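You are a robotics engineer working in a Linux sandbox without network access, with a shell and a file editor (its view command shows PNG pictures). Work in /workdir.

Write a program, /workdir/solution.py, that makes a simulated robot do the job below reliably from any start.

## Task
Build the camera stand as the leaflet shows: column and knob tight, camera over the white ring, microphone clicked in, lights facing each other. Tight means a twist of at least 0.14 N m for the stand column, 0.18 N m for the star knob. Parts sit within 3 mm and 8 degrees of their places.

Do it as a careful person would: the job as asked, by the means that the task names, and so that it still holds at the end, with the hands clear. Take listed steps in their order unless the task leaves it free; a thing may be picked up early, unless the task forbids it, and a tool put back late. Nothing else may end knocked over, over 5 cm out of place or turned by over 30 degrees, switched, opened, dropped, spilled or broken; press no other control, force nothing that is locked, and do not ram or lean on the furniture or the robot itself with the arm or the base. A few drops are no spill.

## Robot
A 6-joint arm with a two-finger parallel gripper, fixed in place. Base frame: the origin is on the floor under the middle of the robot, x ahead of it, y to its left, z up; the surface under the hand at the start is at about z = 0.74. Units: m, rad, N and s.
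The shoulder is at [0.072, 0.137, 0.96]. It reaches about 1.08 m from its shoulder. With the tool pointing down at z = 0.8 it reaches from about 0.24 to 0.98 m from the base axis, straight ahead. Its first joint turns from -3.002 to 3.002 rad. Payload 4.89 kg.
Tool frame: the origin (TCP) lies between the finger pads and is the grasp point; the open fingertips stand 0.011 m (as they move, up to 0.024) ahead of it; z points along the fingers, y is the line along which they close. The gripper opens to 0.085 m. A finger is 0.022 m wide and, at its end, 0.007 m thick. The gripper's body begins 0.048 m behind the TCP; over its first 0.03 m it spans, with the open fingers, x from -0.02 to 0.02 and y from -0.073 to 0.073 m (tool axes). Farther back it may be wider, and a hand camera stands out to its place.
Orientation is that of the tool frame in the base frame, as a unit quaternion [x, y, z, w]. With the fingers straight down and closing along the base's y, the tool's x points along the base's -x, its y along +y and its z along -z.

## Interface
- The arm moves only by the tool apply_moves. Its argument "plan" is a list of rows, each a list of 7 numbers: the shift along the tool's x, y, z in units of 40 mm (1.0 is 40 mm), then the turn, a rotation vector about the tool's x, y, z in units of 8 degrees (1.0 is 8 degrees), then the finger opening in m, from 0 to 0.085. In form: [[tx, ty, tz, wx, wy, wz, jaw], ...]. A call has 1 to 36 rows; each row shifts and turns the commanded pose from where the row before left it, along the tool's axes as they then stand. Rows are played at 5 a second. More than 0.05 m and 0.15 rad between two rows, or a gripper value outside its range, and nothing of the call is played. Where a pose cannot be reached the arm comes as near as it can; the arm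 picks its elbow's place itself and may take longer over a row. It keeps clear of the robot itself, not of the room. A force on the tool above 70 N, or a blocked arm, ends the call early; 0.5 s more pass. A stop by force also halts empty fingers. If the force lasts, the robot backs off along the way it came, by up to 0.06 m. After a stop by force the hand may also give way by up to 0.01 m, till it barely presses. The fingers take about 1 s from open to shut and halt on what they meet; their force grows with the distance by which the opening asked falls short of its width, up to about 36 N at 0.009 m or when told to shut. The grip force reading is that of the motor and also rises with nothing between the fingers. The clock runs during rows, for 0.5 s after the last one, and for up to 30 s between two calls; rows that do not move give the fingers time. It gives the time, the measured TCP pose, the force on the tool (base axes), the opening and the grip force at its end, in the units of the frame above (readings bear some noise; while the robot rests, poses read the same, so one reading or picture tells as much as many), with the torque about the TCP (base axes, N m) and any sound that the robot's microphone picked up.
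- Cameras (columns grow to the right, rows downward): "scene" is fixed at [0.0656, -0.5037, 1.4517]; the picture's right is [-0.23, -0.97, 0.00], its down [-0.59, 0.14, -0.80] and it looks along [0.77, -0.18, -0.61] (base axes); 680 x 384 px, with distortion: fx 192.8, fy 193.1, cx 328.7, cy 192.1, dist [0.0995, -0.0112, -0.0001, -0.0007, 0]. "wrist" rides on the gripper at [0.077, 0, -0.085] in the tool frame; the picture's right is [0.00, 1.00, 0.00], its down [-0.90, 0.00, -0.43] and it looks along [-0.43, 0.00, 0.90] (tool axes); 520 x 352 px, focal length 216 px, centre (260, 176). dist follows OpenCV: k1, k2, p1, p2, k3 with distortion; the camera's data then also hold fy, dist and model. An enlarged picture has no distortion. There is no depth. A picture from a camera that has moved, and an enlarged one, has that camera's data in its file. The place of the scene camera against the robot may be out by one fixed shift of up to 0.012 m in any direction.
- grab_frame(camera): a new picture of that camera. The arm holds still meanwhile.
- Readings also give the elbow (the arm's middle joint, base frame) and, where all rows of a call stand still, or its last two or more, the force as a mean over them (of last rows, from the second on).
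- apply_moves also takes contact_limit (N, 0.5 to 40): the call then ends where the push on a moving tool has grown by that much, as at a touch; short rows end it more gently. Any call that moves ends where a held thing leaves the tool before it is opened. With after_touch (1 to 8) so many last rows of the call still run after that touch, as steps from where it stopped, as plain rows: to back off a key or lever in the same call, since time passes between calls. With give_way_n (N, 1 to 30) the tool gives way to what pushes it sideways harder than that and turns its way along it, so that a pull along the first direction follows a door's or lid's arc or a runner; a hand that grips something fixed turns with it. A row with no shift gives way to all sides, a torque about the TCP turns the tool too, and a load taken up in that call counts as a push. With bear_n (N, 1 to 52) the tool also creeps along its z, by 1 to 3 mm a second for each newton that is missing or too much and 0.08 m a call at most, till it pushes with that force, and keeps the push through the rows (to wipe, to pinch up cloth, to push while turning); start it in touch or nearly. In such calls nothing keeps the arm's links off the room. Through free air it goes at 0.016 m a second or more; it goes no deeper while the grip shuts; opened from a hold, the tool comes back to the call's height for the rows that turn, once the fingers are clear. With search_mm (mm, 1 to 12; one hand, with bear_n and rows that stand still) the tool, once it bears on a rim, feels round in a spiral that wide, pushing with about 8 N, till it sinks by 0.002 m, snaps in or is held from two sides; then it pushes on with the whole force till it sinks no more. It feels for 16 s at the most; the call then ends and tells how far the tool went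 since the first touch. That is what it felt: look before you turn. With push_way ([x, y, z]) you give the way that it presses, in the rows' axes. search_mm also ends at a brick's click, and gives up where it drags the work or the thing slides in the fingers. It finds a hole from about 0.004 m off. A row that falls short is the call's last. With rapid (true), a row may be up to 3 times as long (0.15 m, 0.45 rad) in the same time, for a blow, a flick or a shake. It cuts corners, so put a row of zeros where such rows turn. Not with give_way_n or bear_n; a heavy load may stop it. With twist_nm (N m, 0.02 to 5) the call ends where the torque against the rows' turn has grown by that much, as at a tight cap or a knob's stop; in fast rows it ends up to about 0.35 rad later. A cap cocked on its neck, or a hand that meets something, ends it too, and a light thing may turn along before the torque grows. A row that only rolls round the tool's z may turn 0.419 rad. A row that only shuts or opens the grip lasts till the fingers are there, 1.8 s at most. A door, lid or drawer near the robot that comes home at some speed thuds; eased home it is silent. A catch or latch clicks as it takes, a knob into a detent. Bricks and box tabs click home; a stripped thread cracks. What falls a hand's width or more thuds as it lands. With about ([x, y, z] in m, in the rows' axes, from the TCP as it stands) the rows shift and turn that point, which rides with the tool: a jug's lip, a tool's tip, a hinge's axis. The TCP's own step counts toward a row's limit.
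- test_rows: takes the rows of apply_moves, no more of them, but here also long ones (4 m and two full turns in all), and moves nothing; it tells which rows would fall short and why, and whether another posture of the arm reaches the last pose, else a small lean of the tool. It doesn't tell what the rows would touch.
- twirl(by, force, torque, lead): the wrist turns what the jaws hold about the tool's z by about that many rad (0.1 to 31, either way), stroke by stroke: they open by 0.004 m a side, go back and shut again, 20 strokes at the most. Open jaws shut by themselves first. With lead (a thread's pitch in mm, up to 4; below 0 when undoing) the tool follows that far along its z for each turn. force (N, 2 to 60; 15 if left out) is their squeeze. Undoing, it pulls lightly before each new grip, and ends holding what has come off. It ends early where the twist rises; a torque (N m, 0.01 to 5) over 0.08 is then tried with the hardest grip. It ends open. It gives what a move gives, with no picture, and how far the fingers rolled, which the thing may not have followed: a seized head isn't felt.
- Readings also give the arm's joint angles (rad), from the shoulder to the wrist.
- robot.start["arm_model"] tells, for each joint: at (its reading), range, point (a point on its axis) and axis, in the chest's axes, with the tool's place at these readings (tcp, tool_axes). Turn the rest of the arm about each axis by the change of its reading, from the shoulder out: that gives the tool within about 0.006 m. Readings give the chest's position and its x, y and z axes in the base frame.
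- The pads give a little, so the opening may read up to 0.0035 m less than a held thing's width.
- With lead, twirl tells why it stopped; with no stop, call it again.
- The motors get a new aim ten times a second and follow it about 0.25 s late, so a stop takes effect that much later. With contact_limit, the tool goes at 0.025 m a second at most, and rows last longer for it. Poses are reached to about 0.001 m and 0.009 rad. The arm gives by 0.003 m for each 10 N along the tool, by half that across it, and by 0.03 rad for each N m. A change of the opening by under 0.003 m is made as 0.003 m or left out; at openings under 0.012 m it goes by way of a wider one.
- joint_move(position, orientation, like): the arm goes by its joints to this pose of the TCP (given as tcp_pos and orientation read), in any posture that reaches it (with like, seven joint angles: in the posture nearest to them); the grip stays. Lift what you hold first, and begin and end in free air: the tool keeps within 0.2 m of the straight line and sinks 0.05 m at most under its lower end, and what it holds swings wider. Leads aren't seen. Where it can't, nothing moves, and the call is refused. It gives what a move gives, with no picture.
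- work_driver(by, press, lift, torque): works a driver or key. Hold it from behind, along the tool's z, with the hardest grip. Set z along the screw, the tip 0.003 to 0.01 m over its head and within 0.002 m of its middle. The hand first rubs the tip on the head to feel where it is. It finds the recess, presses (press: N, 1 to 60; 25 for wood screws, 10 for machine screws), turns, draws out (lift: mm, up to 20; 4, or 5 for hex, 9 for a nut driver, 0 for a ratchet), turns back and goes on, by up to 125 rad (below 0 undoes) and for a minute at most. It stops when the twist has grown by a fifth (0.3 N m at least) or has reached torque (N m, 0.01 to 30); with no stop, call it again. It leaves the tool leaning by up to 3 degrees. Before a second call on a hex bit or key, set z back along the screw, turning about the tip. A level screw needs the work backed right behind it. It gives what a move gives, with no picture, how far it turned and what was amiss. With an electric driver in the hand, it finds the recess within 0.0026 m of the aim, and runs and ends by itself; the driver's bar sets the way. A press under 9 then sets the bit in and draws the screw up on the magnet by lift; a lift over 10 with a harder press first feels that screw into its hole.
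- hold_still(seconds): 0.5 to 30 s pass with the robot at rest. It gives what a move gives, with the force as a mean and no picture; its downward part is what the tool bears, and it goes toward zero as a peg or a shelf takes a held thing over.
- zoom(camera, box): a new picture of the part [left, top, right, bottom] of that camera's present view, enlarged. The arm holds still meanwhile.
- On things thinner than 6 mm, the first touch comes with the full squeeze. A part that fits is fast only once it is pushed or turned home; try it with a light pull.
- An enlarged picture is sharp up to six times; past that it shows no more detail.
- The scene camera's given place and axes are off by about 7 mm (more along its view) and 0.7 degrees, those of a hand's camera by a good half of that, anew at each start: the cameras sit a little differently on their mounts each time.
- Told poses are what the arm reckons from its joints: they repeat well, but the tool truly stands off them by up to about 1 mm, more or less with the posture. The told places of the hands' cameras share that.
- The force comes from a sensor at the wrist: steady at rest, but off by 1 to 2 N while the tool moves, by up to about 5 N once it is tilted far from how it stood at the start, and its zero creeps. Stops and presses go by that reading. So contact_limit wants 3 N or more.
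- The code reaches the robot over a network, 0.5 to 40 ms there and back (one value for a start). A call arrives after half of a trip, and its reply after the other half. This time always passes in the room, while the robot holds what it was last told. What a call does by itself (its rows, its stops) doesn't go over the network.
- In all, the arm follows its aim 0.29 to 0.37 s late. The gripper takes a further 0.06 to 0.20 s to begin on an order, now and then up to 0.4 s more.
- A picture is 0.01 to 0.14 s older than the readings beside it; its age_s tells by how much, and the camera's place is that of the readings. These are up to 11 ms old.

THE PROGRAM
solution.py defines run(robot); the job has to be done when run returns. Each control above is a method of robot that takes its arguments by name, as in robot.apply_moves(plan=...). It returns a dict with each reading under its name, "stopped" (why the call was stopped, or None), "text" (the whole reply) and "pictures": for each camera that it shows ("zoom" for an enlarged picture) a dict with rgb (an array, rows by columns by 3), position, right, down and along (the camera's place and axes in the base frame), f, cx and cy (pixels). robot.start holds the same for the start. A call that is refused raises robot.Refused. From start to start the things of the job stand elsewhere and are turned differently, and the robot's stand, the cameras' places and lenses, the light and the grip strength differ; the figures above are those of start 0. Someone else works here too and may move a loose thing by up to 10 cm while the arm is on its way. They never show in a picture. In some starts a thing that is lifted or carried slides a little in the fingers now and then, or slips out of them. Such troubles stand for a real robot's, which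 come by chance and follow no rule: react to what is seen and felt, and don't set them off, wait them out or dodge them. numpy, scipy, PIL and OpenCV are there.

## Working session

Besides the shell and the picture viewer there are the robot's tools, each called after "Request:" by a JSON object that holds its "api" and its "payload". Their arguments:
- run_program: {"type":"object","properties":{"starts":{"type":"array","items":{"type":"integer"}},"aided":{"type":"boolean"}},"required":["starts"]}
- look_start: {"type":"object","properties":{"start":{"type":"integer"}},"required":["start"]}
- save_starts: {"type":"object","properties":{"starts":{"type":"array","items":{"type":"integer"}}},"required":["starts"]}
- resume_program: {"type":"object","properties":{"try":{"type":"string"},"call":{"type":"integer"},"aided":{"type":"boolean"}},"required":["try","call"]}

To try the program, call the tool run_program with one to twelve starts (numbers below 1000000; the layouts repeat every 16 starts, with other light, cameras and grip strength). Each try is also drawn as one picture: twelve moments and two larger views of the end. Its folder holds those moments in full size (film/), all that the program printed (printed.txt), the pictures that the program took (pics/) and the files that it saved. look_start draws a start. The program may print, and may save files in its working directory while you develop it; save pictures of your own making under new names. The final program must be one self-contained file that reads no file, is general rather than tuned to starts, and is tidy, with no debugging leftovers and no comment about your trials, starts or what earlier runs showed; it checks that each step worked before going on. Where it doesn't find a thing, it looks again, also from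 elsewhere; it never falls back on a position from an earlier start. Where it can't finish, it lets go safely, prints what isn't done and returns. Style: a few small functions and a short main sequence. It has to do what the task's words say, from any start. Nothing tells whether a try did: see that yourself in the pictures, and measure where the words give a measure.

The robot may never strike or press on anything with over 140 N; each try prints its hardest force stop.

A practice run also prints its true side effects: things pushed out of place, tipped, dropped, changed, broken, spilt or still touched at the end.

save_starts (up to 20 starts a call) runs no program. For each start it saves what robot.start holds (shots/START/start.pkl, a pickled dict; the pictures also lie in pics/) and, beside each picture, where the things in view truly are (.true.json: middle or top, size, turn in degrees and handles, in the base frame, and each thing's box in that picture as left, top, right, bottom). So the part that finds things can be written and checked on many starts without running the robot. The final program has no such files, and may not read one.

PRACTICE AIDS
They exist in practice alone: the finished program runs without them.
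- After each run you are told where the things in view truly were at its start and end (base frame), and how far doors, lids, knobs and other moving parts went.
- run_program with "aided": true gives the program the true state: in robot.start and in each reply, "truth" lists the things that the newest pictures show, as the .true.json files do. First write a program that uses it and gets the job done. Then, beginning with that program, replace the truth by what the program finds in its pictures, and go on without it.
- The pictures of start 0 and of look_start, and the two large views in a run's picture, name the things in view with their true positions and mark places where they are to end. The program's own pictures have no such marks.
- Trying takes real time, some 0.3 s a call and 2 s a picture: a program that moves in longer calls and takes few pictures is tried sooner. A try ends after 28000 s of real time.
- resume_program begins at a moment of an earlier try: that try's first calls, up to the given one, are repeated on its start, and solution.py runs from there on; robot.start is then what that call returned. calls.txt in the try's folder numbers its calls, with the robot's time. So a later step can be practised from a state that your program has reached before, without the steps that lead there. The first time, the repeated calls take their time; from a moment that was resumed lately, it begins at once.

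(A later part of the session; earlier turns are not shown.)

```bash
cd /workdir/runs/014*; pwd; grep -v "STATE\|MOVED\|\] grip " log.txt | sed 's/tcp_pos: \[[^]]*\] | //; s/ | grip_width: [0-9.]*//' | cut -c1-500
```

```text
/workdir/runs/014_start18
[85 298s] ===== stop collar
[92 308s] inspect stop collar 0.82 [ 0.147  0.2   -0.481] z [-0.03  -0.031  0.999] [0.59  0.04  0.755]
[95 314s] grasped 0.0335 0.034 [-0.37  0.05  0.95] [-0.005 -0.008 -0.211]
[103 327s] parent stand column 0.7 [-0.33   0.046 -0.859] [ 0.091 -0.077 -0.   ]
[104 327s] held 0.73 0.73 [-1.203  0.186  0.173] [0.231 0.798 0.05 ]
[106 332s]   < {'contact_limit': 6} force: [-0.1, 0.5, 1.3] | moment: [-0.07, -0.07, 0.01] | stopped in row 3: touch
[106 332s] lowered [ 0.167 -0.034 -0.378] [-0.1  0.5  1.3]
[107 333s]   < {'contact_limit': 10} force: [0.0, 0.4, 0.0] | moment: [-0.06, -0.1, -0.02] | stopped in row 1: touch
[107 333s] pushed [ 0.167 -0.034 -0.978] [0.  0.4 0. ]
[112 340s] expected [ 0.693 -0.19   0.902] 0.8942
[112 340s]   T stop collar [0.692, -0.189, 0.903] -62.0 0 [0.895, 0.911]
[112 340s]   T stand column [0.692, -0.189, 0.857] -42.0 0 [0.765, 0.95]
[112 340s] ===== camera arm
[117 348s] inspect camera arm 0.65 [-0.1 -0.3  1.8] z [-0.009  0.005  1.   ] [ 0.665 -0.56   0.768]
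[120 354s] grasped 0.0221 0.02 [-0.82  0.5   0.83] [0.76  0.589 0.069]
[127 365s] parent stand column 0.34 [ 0.152  0.326 -0.011] [-0.006  0.005  0.   ]
[128 365s] held 0.62 0.62 [-0.3  0.1  1.6] [ 0.6  1.9 -0. ]
[130 369s]   < {'contact_limit': 6} force: [-1.9, 0.0, 0.2] | moment: [0.01, -0.1, 0.01] | stopped in row 2: touch
[130 369s] lowered [-0.2 -0.  24.3] [-1.9  0.   0.2]
[131 372s]   < {'bear_n': 10, 'search_mm': 3, 'push_way': [0.042202547406053184, -0.006905980579181584, 0.9990852077899463]} force: [-0.1, 0.7, 1.5] | mean force: [-1.99, 1.08, 3.65] | moment: [-0.09, -0.13, -0.02] | the tool went since the first touch: [-0.0006, -0.0002, -0.0223] | stopped in row 4: it sank and bears again, or is held from two sides; the commanded pose is now the measured one
[131 372s] searched [-0.8 -0.   1.6]
[132 373s]   < {'contact_limit': 10} force: [0.0, 0.7, 1.2] | moment: [-0.1, -0.1, -0.02] | stopped in row 1: touch
[132 373s] pushed [-0.8 -0.1  1.5] [0.  0.7 1.2]
[137 381s] expected [ 0.665 -0.191  0.927] 0.91
[137 381s]   T stop collar [0.692, -0.189, 0.903] -62.0 0 [0.895, 0.911]
[137 381s]   T camera arm [0.664, -0.191, 0.927] -87.0 3 [0.904, 0.951]
[137 381s]   T stand column [0.692, -0.189, 0.857] -42.0 0 [0.765, 0.95]
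[137 381s] ===== brass washer
[142 390s] inspect brass washer 0.73 [-0.379  0.01  -1.1  ] z [-0.007  0.439  0.898] [0.688 0.245 0.749]
[145 397s] grasped 0.0281 0.028 [-1.8  0.1  1.2] [ 0.129 -0.077 -0.065]
[154 411s] parent stand column 0.68 [-0.242 -0.267  1.226] [ 0.004 -0.094 -0.   ]
[155 411s] held 0.7 0.7 [-0.798  0.212 -0.005] [ 0.2   -0.14  -0.033]
[157 415s]   < {'contact_limit': 6} force: [-0.3, 0.5, 1.3] | moment: [-0.03, -0.09, -0.01] | stopped in row 2: touch
[157 415s] lowered [ 0.145  0.136 -0.023] [-0.3  0.5  1.3]
[158 416s]   < {'contact_limit': 10} force: [-0.2, 0.3, 1.1] | moment: [-0.04, -0.11, -0.01] | stopped in row 1: touch
[158 416s] pushed [ 0.245  0.036 -0.223] [-0.2  0.3  1.1]
[163 424s] expected [ 0.693 -0.19   0.932] 0.9274
[163 424s]   T stop collar [0.692, -0.189, 0.903] -62.0 0 [0.895, 0.911]
[163 424s]   T camera arm [0.664, -0.191, 0.927] -86.0 3 [0.904, 0.951]
[163 424s]   T brass washer [0.692, -0.189, 0.934] -25.0 3 [0.929, 0.94]
[163 424s]   T stand column [0.692, -0.189, 0.857] -42.0 0 [0.765, 0.95]
[163 424s] ===== star knob
[168 431s] inspect star knob 0.78 [-0.107 -0.771  0.135] z [-0.01   0.012  1.   ] [ 0.563 -0.443  0.763]
[173 438s] inspect star knob 0.79 [ 0.288  0.09  -0.064] z [-0.027  0.015  1.   ] [ 0.564 -0.443  0.763]
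[176 444s] grasped 0.0421 0.0385 [-0.61  0.28  0.55] [-0.433  0.062 -0.101]
[181 451s] parent stand column 0.69 [0.174 0.151 0.195] [0.025 0.005 0.   ]
[182 451s] held 0.58 0.58 [0.057 0.067 0.137] [ 0.209  0.04  -0.09 ]
[184 454s]   < {'contact_limit': 6} force: [-0.1, 0.0, 1.1] | moment: [-0.03, -0.1, -0.02] | stopped in row 1: touch
[184 454s] lowered [ 0.1 -0.2  8.3] [-0.1  0.   1.1]
[185 523s]   < {'by': 25, 'force': 30, 'torque': 0.25, 'lead': 1.25} force: [-0.1, 0.4, 0.4] | mean force: [-0.35, 0.35, 0.08] | moment: [-0.04, -0.03, 0.0] | fingers rolled: 18.326 | strokes: 7
[185 523s] tw [-1.9  0.5  4.2]
[186 589s]   < {'by': 25, 'force': 30, 'torque': 0.25, 'lead': 1.25} force: [-0.4, -0.1, 0.4] | mean force: [-0.41, 0.24, 0.17] | moment: [0.02, -0.06, -0.01] | fingers rolled: 15.708 | strokes: 6
[186 589s] tw [-1.3  1.   3.9]
[187 627s]   < {'by': 25, 'force': 30, 'torque': 0.25, 'lead': 1.25} force: [-0.3, 0.1, 0.2] | mean force: [-0.2, 0.19, 0.12] | moment: [0.0, -0.06, -0.03] | fingers rolled: 4.154 | strokes: 4 | stopped: the twist at the wrist rose to the torque asked for
[187 627s] tw [-0.8  1.4  4. ]
[191 634s] expected [ 0.693 -0.19   0.951] 0.9365
[191 634s]   T stop collar [0.692, -0.189, 0.903] -61.0 0 [0.895, 0.911]
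[191 634s]   T camera arm [0.665, -0.191, 0.928] -86.0 0 [0.911, 0.945]
[191 634s]   T brass washer [0.693, -0.189, 0.933] -24.0 0 [0.929, 0.938]
[191 634s]   T stand column [0.692, -0.189, 0.857] -40.0 0 [0.765, 0.95]
[191 634s]   T star knob [0.692, -0.189, 0.953] 29.0 0 [0.938, 0.968]
[191 634s] ===== counterweight
[196 641s] inspect counterweight 0.65 [-0.415 -0.652 -0.5  ] z [ 0.002 -0.318  0.948] [ 0.632 -0.632  0.755]
[199 648s] grasped 0.0333 0.034 [-0.11 -0.08  0.19] [-0.478 -0.041  0.693]
[204 656s] parent camera arm 0.57 [0.5 0.4 2.4] [ 0.  -0.  -2.1]
[205 656s] held 0.62 0.62 [-0.531  0.319  0.604] [ 0.598 -0.12  -0.027]
[207 660s]   < {'contact_limit': 6} force: [0.0, 0.0, 0.5] | moment: [0.07, -0.03, 0.0] | stopped in row 2: touch
[207 660s] lowered [ 0.807  0.317 -0.613] [0.  0.  0.5]
[208 661s]   < {'contact_limit': 10} force: [-0.3, -0.5, -1.5] | moment: [0.08, 0.0, -0.02] | stopped in row 1: touch
[208 661s] pushed [ 0.7  0.4 -2.1] [-0.3 -0.5 -1.5]
[213 669s] expected [ 0.763 -0.185  0.936] 0.9245
[213 669s]   T stop collar [0.692, -0.189, 0.903] -61.0 0 [0.895, 0.911]
[213 669s]   T camera arm [0.665, -0.191, 0.928] -86.0 0 [0.911, 0.945]
[213 669s]   T brass washer [0.693, -0.189, 0.933] -24.0 0 [0.929, 0.938]
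[213 669s]   T counterweight [0.763, -0.185, 0.936] 166.0 0 [0.925, 0.947]
[213 669s]   T stand column [0.692, -0.189, 0.857] -40.0 0 [0.765, 0.95]
[213 669s]   T star knob [0.692, -0.189, 0.953] 29.0 0 [0.938, 0.968]
[213 669s] ===== cube camera
[218 676s] inspect cube camera 0.82 [-0.07  -0.132 -0.018] z [-0.004 -0.004  1.   ] [ 0.704 -0.474  0.77 ]
[221 682s] grasped 0.0421 0.042 [0.19 0.27 0.33] [-0.064  0.118 -0.22 ]
[228 693s] parent camera arm 0.36 [-0.6 -3.2 -1. ] [ 0.1 -0.   2.9]
[229 693s] held 0.84 0.84 [0.065 0.204 0.012] [ 0.589  0.193 -0.123]
[231 696s]   < {'contact_limit': 6} force: [0.7, -0.2, 1.7] | moment: [0.02, 0.05, -0.02] | stopped in row 1: touch
[231 696s] lowered [ 0.4 -0.4 14.3] [ 0.7 -0.2  1.7]
[232 713s]   < {'bear_n': 10, 'search_mm': 3, 'push_way': [0.004248324794641318, -0.007876017786106247, 0.9999599592385051]} force: [0.2, 0.7, 0.8] | mean force: [-0.28, -0.28, 6.76] | moment: [-0.1, 0.01, -0.02] | the tool went since the first touch: [0.0002, -0.0011, -0.0138] | stopped in row 4: it sank and bears again, or is held from two sides; the commanded pose is now the measured one
[232 713s] searched [ 0.502 -1.286  0.433]
[233 714s]   < {'contact_limit': 10} force: [0.6, 0.4, 0.9] | moment: [-0.08, -0.04, -0.01] | stopped in row 1: touch
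[233 714s] pushed [ 0.402 -1.386  0.333] [0.6 0.4 0.9]
[238 722s] expected [ 0.578 -0.191  0.929] 0.9068
[238 722s]   T stop collar [0.692, -0.189, 0.903] -63.0 0 [0.895, 0.911]
[238 722s]   T camera arm [0.665, -0.19, 0.928] -88.0 0 [0.911, 0.945]
[238 722s]   T brass washer [0.693, -0.189, 0.933] -26.0 0 [0.929, 0.938]
[238 722s]   T counterweight [0.763, -0.187, 0.936] 164.0 0 [0.925, 0.947]
[238 722s]   T cube camera [0.578, -0.193, 0.929] -178.0 0 [0.907, 0.951]
[238 722s]   T stand column [0.692, -0.189, 0.857] -42.0 0 [0.765, 0.95]
[238 722s]   T star knob [0.692, -0.189, 0.953] 27.0 0 [0.938, 0.968]
[238 722s] ===== microphone
[243 731s] inspect microphone 0.76 [ 3.6 -5.6 -0.1] z [ 0.838  0.545 -0.035] [ 0.802 -0.512  0.759]
[246 739s] grasped 0.0216 0.022 [-0.52  0.32  0.34] [-0.202  0.503  0.153]
[249 747s] held 0.69 0.69 [-0.701 -0.053  1.159] [-0.23  -1.373  0.126]
[251 750s]   < {'contact_limit': 4} force: [-0.4, 0.1, 0.4] | mean force: [-0.49, 1.69, 5.4] | moment: [-0.03, -0.04, -0.02] | stopped in row 3: touch
[251 750s] set down [ 0.43   0.152 -0.456] [-0.5  1.7  5.4]
[258 761s] inspect microphone 0.76 [ 0.  -0.1  2.5] z [ 0.013 -0.999  0.052] [ 0.604 -0.415  0.76 ]
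[261 768s] grasped 0.0216 0.022 [ 2.6  1.4 -0.6] [0.123 0.041 0.273]
[266 776s] parent camera arm 0.59 [-1.2 -1.8  2.8] [ 0.1 -0.1 -1.8]
[267 776s] held 0.74 0.74 [0.442 0.079 1.018] [ 0.196 -1.228 -0.219]
[269 779s]   < {'contact_limit': 6} force: [-1.4, -1.1, 1.2] | moment: [0.1, -0.17, 0.13] | stopped in row 1: touch
[269 779s] lowered [ 0.  -0.6  7.9] [-1.4 -1.1  1.2]
[270 785s]   < {'bear_n': 10, 'search_mm': 3, 'push_way': [0.6967316011903268, -0.0037210232814021693, 0.7173222636224964]} force: [-1.4, -1.2, 1.9] | mean force: [-1.05, -1.35, 7.43] | moment: [0.11, -0.15, 0.15] | the tool went since the first touch: [0.0004, -0.0017, -0.008] | stopped in row 4: it sank and bears again, or is held from two sides; the commanded pose is now the measured one
[270 785s] searched [ 0.2 -2.3 -0.5]
[271 787s] pushed [-0.5 -1.  -2.4] [-5.1  2.2 28.8]
[276 797s] expected [ 0.631 -0.19   0.959] 0.9273
[276 797s]   T stop collar [0.692, -0.189, 0.903] -63.0 0 [0.895, 0.911]
[276 797s]   T camera arm [0.665, -0.19, 0.928] -88.0 0 [0.911, 0.945]
[276 797s]   T brass washer [0.693, -0.189, 0.933] -26.0 0 [0.929, 0.938]
[276 797s]   T counterweight [0.763, -0.187, 0.936] 164.0 0 [0.925, 0.947]
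[276 797s]   T cube camera [0.578, -0.193, 0.929] -178.0 0 [0.907, 0.951]
[276 797s]   T stand column [0.692, -0.189, 0.857] -42.0 0 [0.765, 0.95]
[276 797s]   T star knob [0.692, -0.189, 0.953] 27.0 0 [0.938, 0.968]
[276 797s]   T microphone [0.633, -0.192, 0.958] 168.0 0 [0.926, 0.99]
[276 797s] ===== lamp post
[281 805s] inspect lamp post 0.58 [-3.8  0.2 -0.2] z [0.072 0.001 0.997] [0.775 0.13  0.798]
[284 811s] grasped 0.014 0.014 [-0.15  0.54  0.08] [ 0.414 -0.495 -0.12 ]
[293 827s] parent base 0.71 [-0.2  0.3  1.7] [ 0.009  0.298 -0.01 ]
[294 827s] held 0.44 0.51 [-0.146  0.909  0.635] [-0.3  5.9 -0. ]
[296 830s]   < {'contact_limit': 6} force: [0.0, 0.3, 0.7] | moment: [-0.02, -0.01, -0.02] | stopped in row 1: touch
[296 830s] lowered [-0.4  0.2 20.8] [0.  0.3 0.7]
[297 837s]   < {'bear_n': 10, 'search_mm': 3, 'push_way': [0.10202363999003278, -0.003440618310534308, 0.9947760245546863]} force: [0.1, 0.0, 1.3] | mean force: [-0.4, 0.31, 5.87] | moment: [0.05, -0.03, -0.03] | the tool went since the first touch: [0.0043, 0.0004, -0.0225] | stopped in row 4: it sank and bears again, or is held from two sides; the commanded pose is now the measured one
[297 837s] searched [ 4.   0.4 -1.9]
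[298 838s]   < {'contact_limit': 10} force: [0.3, 0.0, 0.9] | moment: [0.0, -0.03, -0.03] | stopped in row 1: touch
[298 838s] pushed [ 3.9  0.3 -1.9] [0.3 0.  0.9]
[303 845s] expected [ 0.584 -0.31   0.81 ] 0.7595
[303 845s]   T stop collar [0.692, -0.189, 0.903] -63.0 0 [0.895, 0.911]
[303 845s]   T camera arm [0.665, -0.19, 0.928] -88.0 0 [0.911, 0.945]
[303 845s]   T brass washer [0.693, -0.189, 0.933] -26.0 0 [0.929, 0.938]
[303 845s]   T counterweight [0.763, -0.187, 0.936] 164.0 0 [0.925, 0.947]
[303 845s]   T cube camera [0.578, -0.193, 0.929] -178.0 0 [0.907, 0.951]
[303 845s]   T lamp post [0.778, 0.19, 0.798] -90.0 0 [0.748, 0.848]
[303 845s]   T lamp post [0.598, -0.31, 0.809] -87.0 13 [0.759, 0.859]
[303 845s]   T stand column [0.692, -0.189, 0.857] -42.0 0 [0.765, 0.95]
[303 845s]   T star knob [0.692, -0.189, 0.953] 27.0 0 [0.938, 0.968]
[303 845s]   T microphone [0.633, -0.192, 0.958] 168.0 0 [0.926, 0.99]
[303 845s] ===== lamp post
[310 857s] inspect lamp post 0.58 [-3.   0.5 -3. ] z [ 0.081 -0.003  0.997] [0.776 0.19  0.796]
[313 863s] grasped 0.014 0.014 [0.32 0.68 0.3 ] [-0.226  0.384  0.295]
[322 876s] parent base 0.65 [ 0.124 -0.928 -1.166] [ 0.006 -0.054 -0.053]
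[323 876s] held 0.37 0.55 [-1.345  0.141  1.373] [ 0.7 -4.2 -0.2]
[325 880s]   < {'contact_limit': 6} force: [0.4, 1.3, 0.7] | mean force: [2.49, 2.72, 7.28] | moment: [-0.07, -0.02, 0.01] | stopped in row 3: touch
[325 880s] lowered [ 0.4  0.3 -4. ] [2.5 2.7 7.3]
[326 881s]   < {'contact_limit': 10} force: [0.4, 0.9, 1.0] | moment: [-0.06, -0.02, 0.0] | stopped in row 1: touch
[326 881s] pushed [ 0.6  0.4 -4.1] [0.4 0.9 1. ]
[331 889s] expected [ 0.572 -0.082  0.81 ] 0.7598
[331 889s]   T stop collar [0.692, -0.189, 0.903] -63.0 0 [0.895, 0.911]
[331 889s]   T camera arm [0.665, -0.19, 0.928] -88.0 0 [0.911, 0.945]
[331 889s]   T brass washer [0.693, -0.189, 0.933] -26.0 0 [0.929, 0.938]
[331 889s]   T counterweight [0.763, -0.187, 0.936] 164.0 0 [0.925, 0.947]
[331 889s]   T cube camera [0.578, -0.193, 0.929] -178.0 0 [0.907, 0.951]
[331 889s]   T lamp post [0.571, -0.081, 0.809] -87.0 0 [0.759, 0.859]
[331 889s]   T lamp post [0.597, -0.31, 0.809] -87.0 13 [0.759, 0.859]
[331 889s]   T stand column [0.692, -0.189, 0.857] -42.0 0 [0.765, 0.95]
[331 889s]   T star knob [0.692, -0.189, 0.953] 27.0 0 [0.938, 0.968]
[331 889s]   T microphone [0.633, -0.192, 0.958] 168.0 0 [0.926, 0.99]
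[331 889s] ===== film light
[336 899s] inspect film light 0.7 [-2.9  0.7 -0.8] z [ 0.095 -0.038  0.995] [0.673 0.126 0.775]
[341 906s] inspect film light 0.7 [ 3.  -1.2  0.3] z [-0.006  0.003  1.   ] [0.676 0.125 0.775]
[346 914s] inspect film light 0.69 [-3.4  1.1 -0.5] z [ 0.115 -0.042  0.993] [0.673 0.126 0.775]
[351 922s] inspect film light 0.72 [ 3.2 -1.   0.4] z [-0.004 -0.001  1.   ] [0.676 0.125 0.775]
[356 929s] inspect film light 0.7 [-3.2  0.8 -0.3] z [ 0.109 -0.036  0.993] [0.673 0.126 0.775]
[361 937s] inspect film light 0.71 [ 3.4 -0.9  0.5] z [-0.004 -0.001  1.   ] [0.676 0.125 0.775]
[366 944s] inspect film light 0.67 [-3.2  1.1 -0.5] z [ 0.106 -0.047  0.993] [0.673 0.126 0.775]
[371 952s] inspect film light 0.74 [ 3.2 -1.   0.4] z [-0.004  0.     1.   ] [0.676 0.125 0.775]
[376 960s] inspect film light 0.69 [-0.763 -0.499 -0.496] z [0.01  0.016 1.   ] [0.676 0.125 0.775]
[376 960s] Traceback (most recent call last):
  File "solution.py", line 1108, in run
    try: body(w)
         ~~~~^^^
  File "solution.py", line 1140, in body
    for st in STEPS[1:]: simple(w,st)
                         ~~~~~~^^^^^^
  File "solution.py", line 1115, in simple
    w.take(th,w.built[st.parent].pose@st.seat,st.depth+.02,st.twist>0)
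    ~~~~~~^^^^^^^^^^^^^^^^^^^^^^^^^^^^^^^^^^^^^^^^^^^^^^^^^^^^^^^^^^^^
  File "solution.py", line 972, in take
    raise Trouble(f"the {thing.kind.name} could not be brought into the right grip")
<run_path>.Trouble: the film light could not be brought into the right grip
```

```bash
cd /workdir; ls; ls src dev runs; wc -l src/*.py dev/*.py; cat dev/mk.sh
```

```text
dev
pics
runs
shots
solution.py
src
start0
dev:
_all.py
cal0.npy
cal1.npy
cal10.npy
cal11.npy
cal12.npy
cal13.npy
cal14.npy
cal15.npy
cal2.npy
cal3.npy
cal4.npy
cal5.npy
cal6.npy
cal7.npy
cal8.npy
cal9.npy
core.py
crop.py
d1.py
d2.py
d3.py
d4.py
d5.py
d6.py
d7.py
d8.py
d9.py
e1.py
e2.py
e3.py
e4.py
e5.py
found0.pkl
found1.pkl
found10.pkl
found11.pkl
found12.pkl
found13.pkl
found14.pkl
found15.pkl
found2.pkl
found3.pkl
found4.pkl
found5.pkl
found6.pkl
found7.pkl
found8.pkl
found9.pkl
lst.py
m14.npy
m3.npy
m_scene0.png
m_scene1.png
m_wrist0.png
m_wrist1.png
mf_005_start3.npy
mf_006_start14.npy
mk.sh
mont.py
o1
o2
off.py
p1.py
prof
q1.py
show.py
sift0.npy
sift1.npy
sift10.npy
sift11.npy
sift12.npy
sift13.npy
sift14.npy
sift15.npy
sift2.npy
sift3.npy
sift4.npy
sift5.npy
sift6.npy
sift7.npy
sift8.npy
sift9.npy
t.png
t2.png
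t3.png
tile.py
x0.py
x_log.py

runs:
002_start1
003_start1
004_start1
005_start3
006_start14
007_start14
008_start16
008_start17
008_start18
008_start19
009_start20
009_start21
009_start22
009_start23
009_start24
009_start25
009_start26
009_start27
009_start28
009_start29
009_start30
009_start31
010_start21
011_start18
012_start18
013_start18
014_start18

src:
a_geom.py
b_shape.py
c_parts.py
d_view.py
e_find.py
f_arm.py
g_plan.py
h_work.py
i_job.py
    76 src/a_geom.py
   103 src/b_shape.py
    80 src/c_parts.py
   165 src/d_view.py
   152 src/e_find.py
   118 src/f_arm.py
   116 src/g_plan.py
   211 src/h_work.py
    44 src/i_job.py
  1081 dev/_all.py
    65 dev/core.py
    13 dev/crop.py
    14 dev/d1.py
    36 dev/d2.py
    21 dev/d3.py
     4 dev/d4.py
    35 dev/d5.py
    22 dev/d6.py
    20 dev/d7.py
    18 dev/d8.py
    22 dev/d9.py
    44 dev/e1.py
    13 dev/e2.py
    24 dev/e3.py
    11 dev/e4.py
    31 dev/e5.py
    11 dev/lst.py
    25 dev/mont.py
    47 dev/off.py
    20 dev/p1.py
    14 dev/q1.py
     7 dev/show.py
     8 dev/tile.py
    26 dev/x0.py
    45 dev/x_log.py
  2742 total
#!/bin/bash
# usage: mk.sh [experiment file]
cd /workdir
cat src/*.py dev/x_log.py $1 > solution.py
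python3 -c "import ast;ast.parse(open('/workdir/solution.py').read())"
```

```bash
cd /workdir; cat src/a_geom.py src/b_shape.py src/c_parts.py
```

```text
"""Builds the camera stand of the leaflet from the parts that lie on the table.

Every thing is a model made of boxes and discs. The models are fitted to the edges in the wrist camera's pictures,
and grasps and paths are checked against them. Poses are 4 x 4 matrices; the models' sizes are given in mm.
"""
from collections import namedtuple
from functools import cache
from itertools import chain, islice, product

import cv2
import numpy as np
from scipy.spatial.transform import Rotation

MM = 0.001
DEG = np.pi / 180
X, Y, Z = np.eye(3)
TABLE = 0.74


class Trouble(Exception):
    """A step did not work out."""


# ---------------------------------------------------------------- geometry

def shift(offset):
    pose = np.eye(4)
    pose[:3, 3] = offset
    return pose


def turn(vector):
    pose = np.eye(4)
    pose[:3, :3] = Rotation.from_rotvec(vector).as_matrix()
    return pose


def turn_about(point, vector):
    return shift(point) @ turn(vector) @ shift(-np.asarray(point))


def inverse(pose):
    return np.linalg.inv(pose)


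def carry(pose, points):
    return points @ np.swapaxes(pose[..., :3, :3], -1, -2) + (pose[:3, 3] if pose.ndim == 2 else pose[..., None, :3, 3])


def unit(vectors):
    return vectors / (np.linalg.norm(vectors, axis=-1, keepdims=True) + 1e-12)


def length(vectors):
    return np.linalg.norm(vectors, axis=-1)


def rotation_between(a, b):
    """The rotation vector, in the axes of pose a, that turns a into b."""
    return Rotation.from_matrix(a[:3, :3].T @ b[:3, :3]).as_rotvec()


def swing(a, b):
    """The shortest rotation vector that turns direction a into direction b."""
    across = np.cross(a, b)
    return unit(across) * np.arctan2(length(across), np.dot(a, b))


def ramp(values, low, high):
    return np.clip((values - low) / (high - low), 0, 1)


def grid(*axes):
    return np.stack(np.meshgrid(*axes, indexing="ij"), -1).reshape(-1, len(axes))


# ---------------------------------------------------------------- models

PLAIN, BLACK, RED, ORANGE, BRASS, WHITE, DARK, BLUE, HIDDEN = range(9)
Solid = namedtuple("Solid", "round centre half paint fillet mark")


def box(wide, deep, low, high, paint, at=(0, 0), fillet=0.0, round=False, mark=0):
    return Solid(round, np.array([*at, (low + high) / 2]) * MM, np.array([wide, deep, high - low]) * MM / 2,
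                 paint, fillet * MM, mark)


def disc(across, low, high, paint, at=(0, 0), fillet=0.0):
    return box(across, across, low, high, paint, at, fillet, round=True)


def mark(across, height, paint, at=(0, 0), facing=1, round=True):
    """An outline on a level face: the mouth of a hole or a printed line."""
    return box(across, across, height, height, paint, at, round=round, mark=facing)


def spread(half, spacing):
    count = max(2, int(2 * half / spacing))
    return ((np.arange(count) + 0.5) / count * 2 - 1) * half


def edges_of(solid, spacing):
    """Yields (point, tangent, normal of one face, normal of the other, radius) along a solid's edges."""
    half = solid.half - solid.fillet
    if solid.round:
        count = max(12, int(2 * np.pi * half[0] / spacing))
        for angle, side in product(np.arange(count) * 2 * np.pi / count, [solid.mark] if solid.mark else [1, -1]):
            out = np.array([np.cos(angle), np.sin(angle), 0])
            yield out * half[0] + side * half[2] * Z, np.cross(side * Z, out), side * Z, out, solid.fillet
        for height, side in product([] if solid.mark else spread(half[2], spacing), [1, -1]):
            yield height * Z, side * Z, 0 * Z, 0 * Z, solid.half[0]
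        return
    for (i, j), a, b in product([(2, 0), (2, 1), (0, 1)], [1, -1], [1, -1]):
        if not solid.mark or (i == 2 and a == solid.mark):
            one, other = a * np.eye(3)[i], b * np.eye(3)[j]
            tangent = np.cross(one, other)
            for step in spread(half[3 - i - j], spacing) if half[3 - i - j] > 1.5 * MM else []:
                yield (one + other) * half + step * tangent, tangent, one, other, solid.fillet


class Shape:
    """A union of upright boxes and discs."""

    def __init__(self, *solids, spacing=2.5):
        self.solids = solids = sorted(solids, key=lambda s: abs(s.mark))
        bodies = [s for s in solids if not s.mark]
        self.round, self.centres, self.halves, self.paints = (np.array([s[k] for s in bodies]) for k in range(4))
        self.low, self.high = (self.centres - self.halves).min(0), (self.centres + self.halves).max(0)
        self.middle, self.radius = (self.low + self.high) / 2, length(self.high - self.low) / 2
        rows = [(s.centre + p, t, a, b * (not s.mark) + a * abs(s.mark), r, s.paint, k)
                for k, s in enumerate(solids) if s.paint != HIDDEN for p, t, a, b, r in edges_of(s, spacing * MM)]
        self.edges = [np.array(column) for column in zip(*rows)]
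        self.skin = np.array([s.centre + p + r * unit(a + b) for s in bodies for p, _, a, b, r in edges_of(s, spacing * MM)])

    def distance(self, points):
        """Signed distance of points from the surface."""
        best = np.full(points.shape[:-1], np.inf)
        for is_round, centre, half in zip(self.round, self.centres, self.halves):
            x, y, z = np.moveaxis(np.abs(points - centre), -1, 0)
            x, y = (np.hypot(x, y) - half[0], -1.0) if is_round else (x - half[0], y - half[1])
            z = z - half[2]
            outside = np.sqrt(np.maximum(x, 0) ** 2 + np.maximum(y, 0) ** 2 + np.maximum(z, 0) ** 2)
            best = np.minimum(best, outside + np.minimum(np.maximum(np.maximum(x, y), z), 0))
        return best

    def pierce(self, starts, ways):
        """Where lines enter and leave each solid; a line that misses leaves before it enters."""
        start = starts[:, None] - self.centres
        way = np.where(np.abs(ways) < 1e-9, 1e-9, ways)[:, None]
        one, other = (-self.halves - start) / way, (self.halves - start) / way
        enter, leave = np.minimum(one, other).max(-1), np.maximum(one, other).min(-1)
        a, b = (way[..., :2] ** 2).sum(-1), (start * way)[..., :2].sum(-1)
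        square = b * b - a * ((start[..., :2] ** 2).sum(-1) - self.halves[:, 0] ** 2)
        root = np.sign(square) * np.sqrt(np.abs(square))
        return (np.where(self.round, np.maximum(enter, (-b - root) / a), enter),
                np.where(self.round, np.minimum(leave, (-b + root) / a), leave))

    def hides(self, points, eye, beyond=0.0):
        enter, leave = self.pierce(points, unit(eye - points))
        return ((leave > enter) & (leave > beyond) & (enter < length(eye - points)[:, None])).any(1)

    def outline(self, eye):
        """The edges that show from the eye: points, tangents, outward normals, paints and groups (by solid and direction)."""
        points, tangents, one, other, radii, paints, owners = self.edges
        sight = unit(eye - points)
        a, b = (one * sight).sum(1), (other * sight).sum(1)
        side, printed = ~one.any(1), (one == other).all(1) & one.any(1)
        crease = (a > 0.1) & (b > 0.1) & (printed | ((radii == 0) & (paints == PLAIN)))
        normals = unit(np.cross(tangents, sight)) * np.where((a < 0) & (b > 0), -1, 1)[:, None]
        points = points + normals * radii[:, None]
        enter, leave = self.pierce(points + 0.4 * MM * (normals * ~crease[:, None] + (one + other) * crease[:, None]), sight)
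        hit = (leave > enter) & (owners[:, None] != np.arange(len(self.round)))
        alike = hit & (self.paints == paints[:, None]) & (paints != PLAIN)[:, None]
        shows = ((a * b < 0) | side | crease) & ~(hit & (leave > 1.2 * MM)).any(1) & ~alike.any(1)
        shows &= np.abs((tangents * sight).sum(1)) < 0.93
        groups = 3 * owners + np.abs(tangents).argmax(1)
        return points[shows], tangents[shows], normals[shows], paints[shows], groups[shows]


def frame(outer, inner, low, high, paint, at):
    """Four walls round a square opening."""
    wall, middle = (outer - inner) / 2, (outer + inner) / 4
    return [solid for s in (middle, -middle) for solid in (box(outer, wall, low, high, paint, (at[0], at[1] + s)),
                                                           box(wall, outer, low, high, paint, (at[0] + s, at[1])))]


def ring(across, height, bore, paint, fillet=0.0):
    return Shape(disc(across, 0, height, paint, fillet=fillet), mark(bore, height, PLAIN), mark(bore, 0, PLAIN, facing=-1))


class Kind:
    """rests: the sides that may be up, the usual one first. spins: how many turns about z look the same."""

    def __init__(self, name, shape, rests=(Z,), spins=1, holds=()):
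        self.name, self.shape, self.rests, self.spins, self.holds = name, shape, rests, spins, holds


Hold = namedtuple("Hold", "height width yaw along leans", defaults=[0, 0, range(-165, 181, 15)])
ROUND = 24
STUD, WHITE_RING, SOCKETS = (0, 70), (0, -45), [(115, -45), (-115, -45)]
PIN, JACK, CRADLE = (0, 70), (0, -60), (0, -115)
POST_HOLDERS, MIC_HOLDER = [(-80, 115), (-20, 115)], (-75, 110)

BASE = Kind("base", Shape(
    box(280, 220, 0, 18, HIDDEN), box(280, 220, 18, 18, DARK, mark=1), disc(44, 18, 23, PLAIN, STUD), disc(10, 23, 37, PLAIN, STUD),
    mark(101.5, 18.6, WHITE, WHITE_RING), mark(93.5, 18.6, DARK, WHITE_RING),
    *[box(26, 26, 18, 41, BLACK, at) for at in SOCKETS], spacing=2))
POST_BOARD = Kind("white board", Shape(
    box(260, 330, 0, 8, PLAIN), *[box(28, 28, 8, 28, PLAIN, at) for at in POST_HOLDERS], disc(9, 8, 19, PLAIN, (70, 100)), spacing=3))
MIC_BOARD = Kind("cream board", Shape(
    box(260, 330, 0, 8, PLAIN), disc(24, 8, 20, PLAIN, MIC_HOLDER), mark(6.5, 20, DARK, MIC_HOLDER), spacing=3))
LEAFLET = Kind("leaflet", Shape(box(420, 3, 0, 297, WHITE), box(420, 60, 30, 297, HIDDEN, (0, 30)), spacing=4), [unit(np.array([0, -0.45, 0.89]))])
COLUMN = Kind("stand column", Shape(
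    disc(28, 0, 90, PLAIN), disc(30, 90, 130, BLACK), disc(12, 130, 170, PLAIN), disc(8, 170, 185, PLAIN)),
    [X, Z], ROUND, [Hold(68, 28), Hold(122, 30, leans=[0])])
COLLAR = Kind("stop collar", ring(34, 16, 13, RED, 0.5), [Z, X], ROUND, [Hold(8, 34)])
WASHER = Kind("brass washer", ring(28, 9, 13, BRASS, 0.5), [Z, X], ROUND, [Hold(5, 28)])
WEIGHT = Kind("counterweight", ring(34, 22, 10, PLAIN), [Z, X], ROUND, [Hold(12, 34)])
ARM = Kind("camera arm", Shape(
    disc(32, 0, 16, BLACK), mark(12.5, 16, PLAIN), box(20, 177, 0, 12, BLACK, (0, -3.5)), disc(8, 12, 34, PLAIN, PIN),
    disc(16, 12, 22, PLAIN, JACK), mark(6, 22, DARK, JACK),
    *frame(52, 44, 0, 15, BLACK, CRADLE), *frame(52, 28, 0, 3, BLACK, CRADLE)),
    [Z, -Z, X, -X], 1, [Hold(6, 20, 90, -31), Hold(6, 20, 270, -31)])
KNOB = Kind("star knob", Shape(
    disc(20.5, 0, 12.5, BLACK), disc(37, 12.5, 30, BLACK, fillet=2),
    *[disc(16, 12.5, 30, BLACK, 12.8 * turn(k * 60 * DEG * Z)[:2, 0], 2) for k in range(6)]),
    [Z, -Z, unit(np.array([0.76, 0, 0.65]))], 6, [Hold(21, 38.5)])
CUBE = Kind("cube camera", Shape(
    disc(24, 0, 8, BLACK), box(42, 42, 7.5, 43.7, ORANGE, fillet=3), mark(34, 44, PLAIN, round=False)),
    [Z, -Z, X, unit(np.array([0.64, 0, 0.77]))], 4, [Hold(30, 42)])
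MIC = Kind("microphone", Shape(disc(6, 0, 9, BRASS), disc(16, 9, 35, BLACK), disc(22, 33, 64, BLACK, fillet=4)),
           [X], ROUND, [Hold(45, 22)])
POST = Kind("lamp post", Shape(box(14, 14, 0, 100, PLAIN)), [Z, X], 4, [Hold(85, 14)])
LIGHT = Kind("film light", Shape(
    box(26, 26, 0, 17, BLACK), box(54, 26, 16, 56, BLACK, fillet=2.5), box(49, 1.5, 19.5, 52.5, WHITE, (0, -13.7), fillet=0.7)),
    [Z, -Z, Y, -Y, X, -X], 1, [Hold(40, width, yaw) for yaw, width in ((0, 28), (90, 54), (180, 28), (270, 54))])

ROOM = Kind("table and walls", Shape(
    box(3000, 3000, -100, 0, HIDDEN), box(200, 3000, 0, 900, HIDDEN, (620, 0)),
    *[box(1500, 200, 0, 900, HIDDEN, (0, side * 800)) for side in (1, -1)], spacing=300))

CAMERA_MOUNT = shift([0.0767, 0, -0.0843]) @ turn(-25.5 * DEG * Y) @ turn(90 * DEG * Z)


def fingertip(jaw):
    """How far the fingertips stand ahead of the TCP at this opening."""
    return np.sqrt(0.0575 ** 2 - (jaw / 2 - 0.0055) ** 2) - 0.033


def hand_shape(jaw, margin=1.0):
    """The fingers, their links and the palm, in the tool frame."""
    tip, gap = fingertip(jaw) / MM, jaw / MM / 2
    solids = [box(76, 76, -140, -48, HIDDEN, round=True)]
    for side in (1, -1):
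        solids += [box(22 + 2 * margin, 8 + 2 * margin, tip - 38, tip + margin, HIDDEN, (0, side * (gap + 4))),
                   box(40, 32, tip - 75, tip - 36, HIDDEN, (0, side * (gap + 15)))]
    return Shape(*solids)
```

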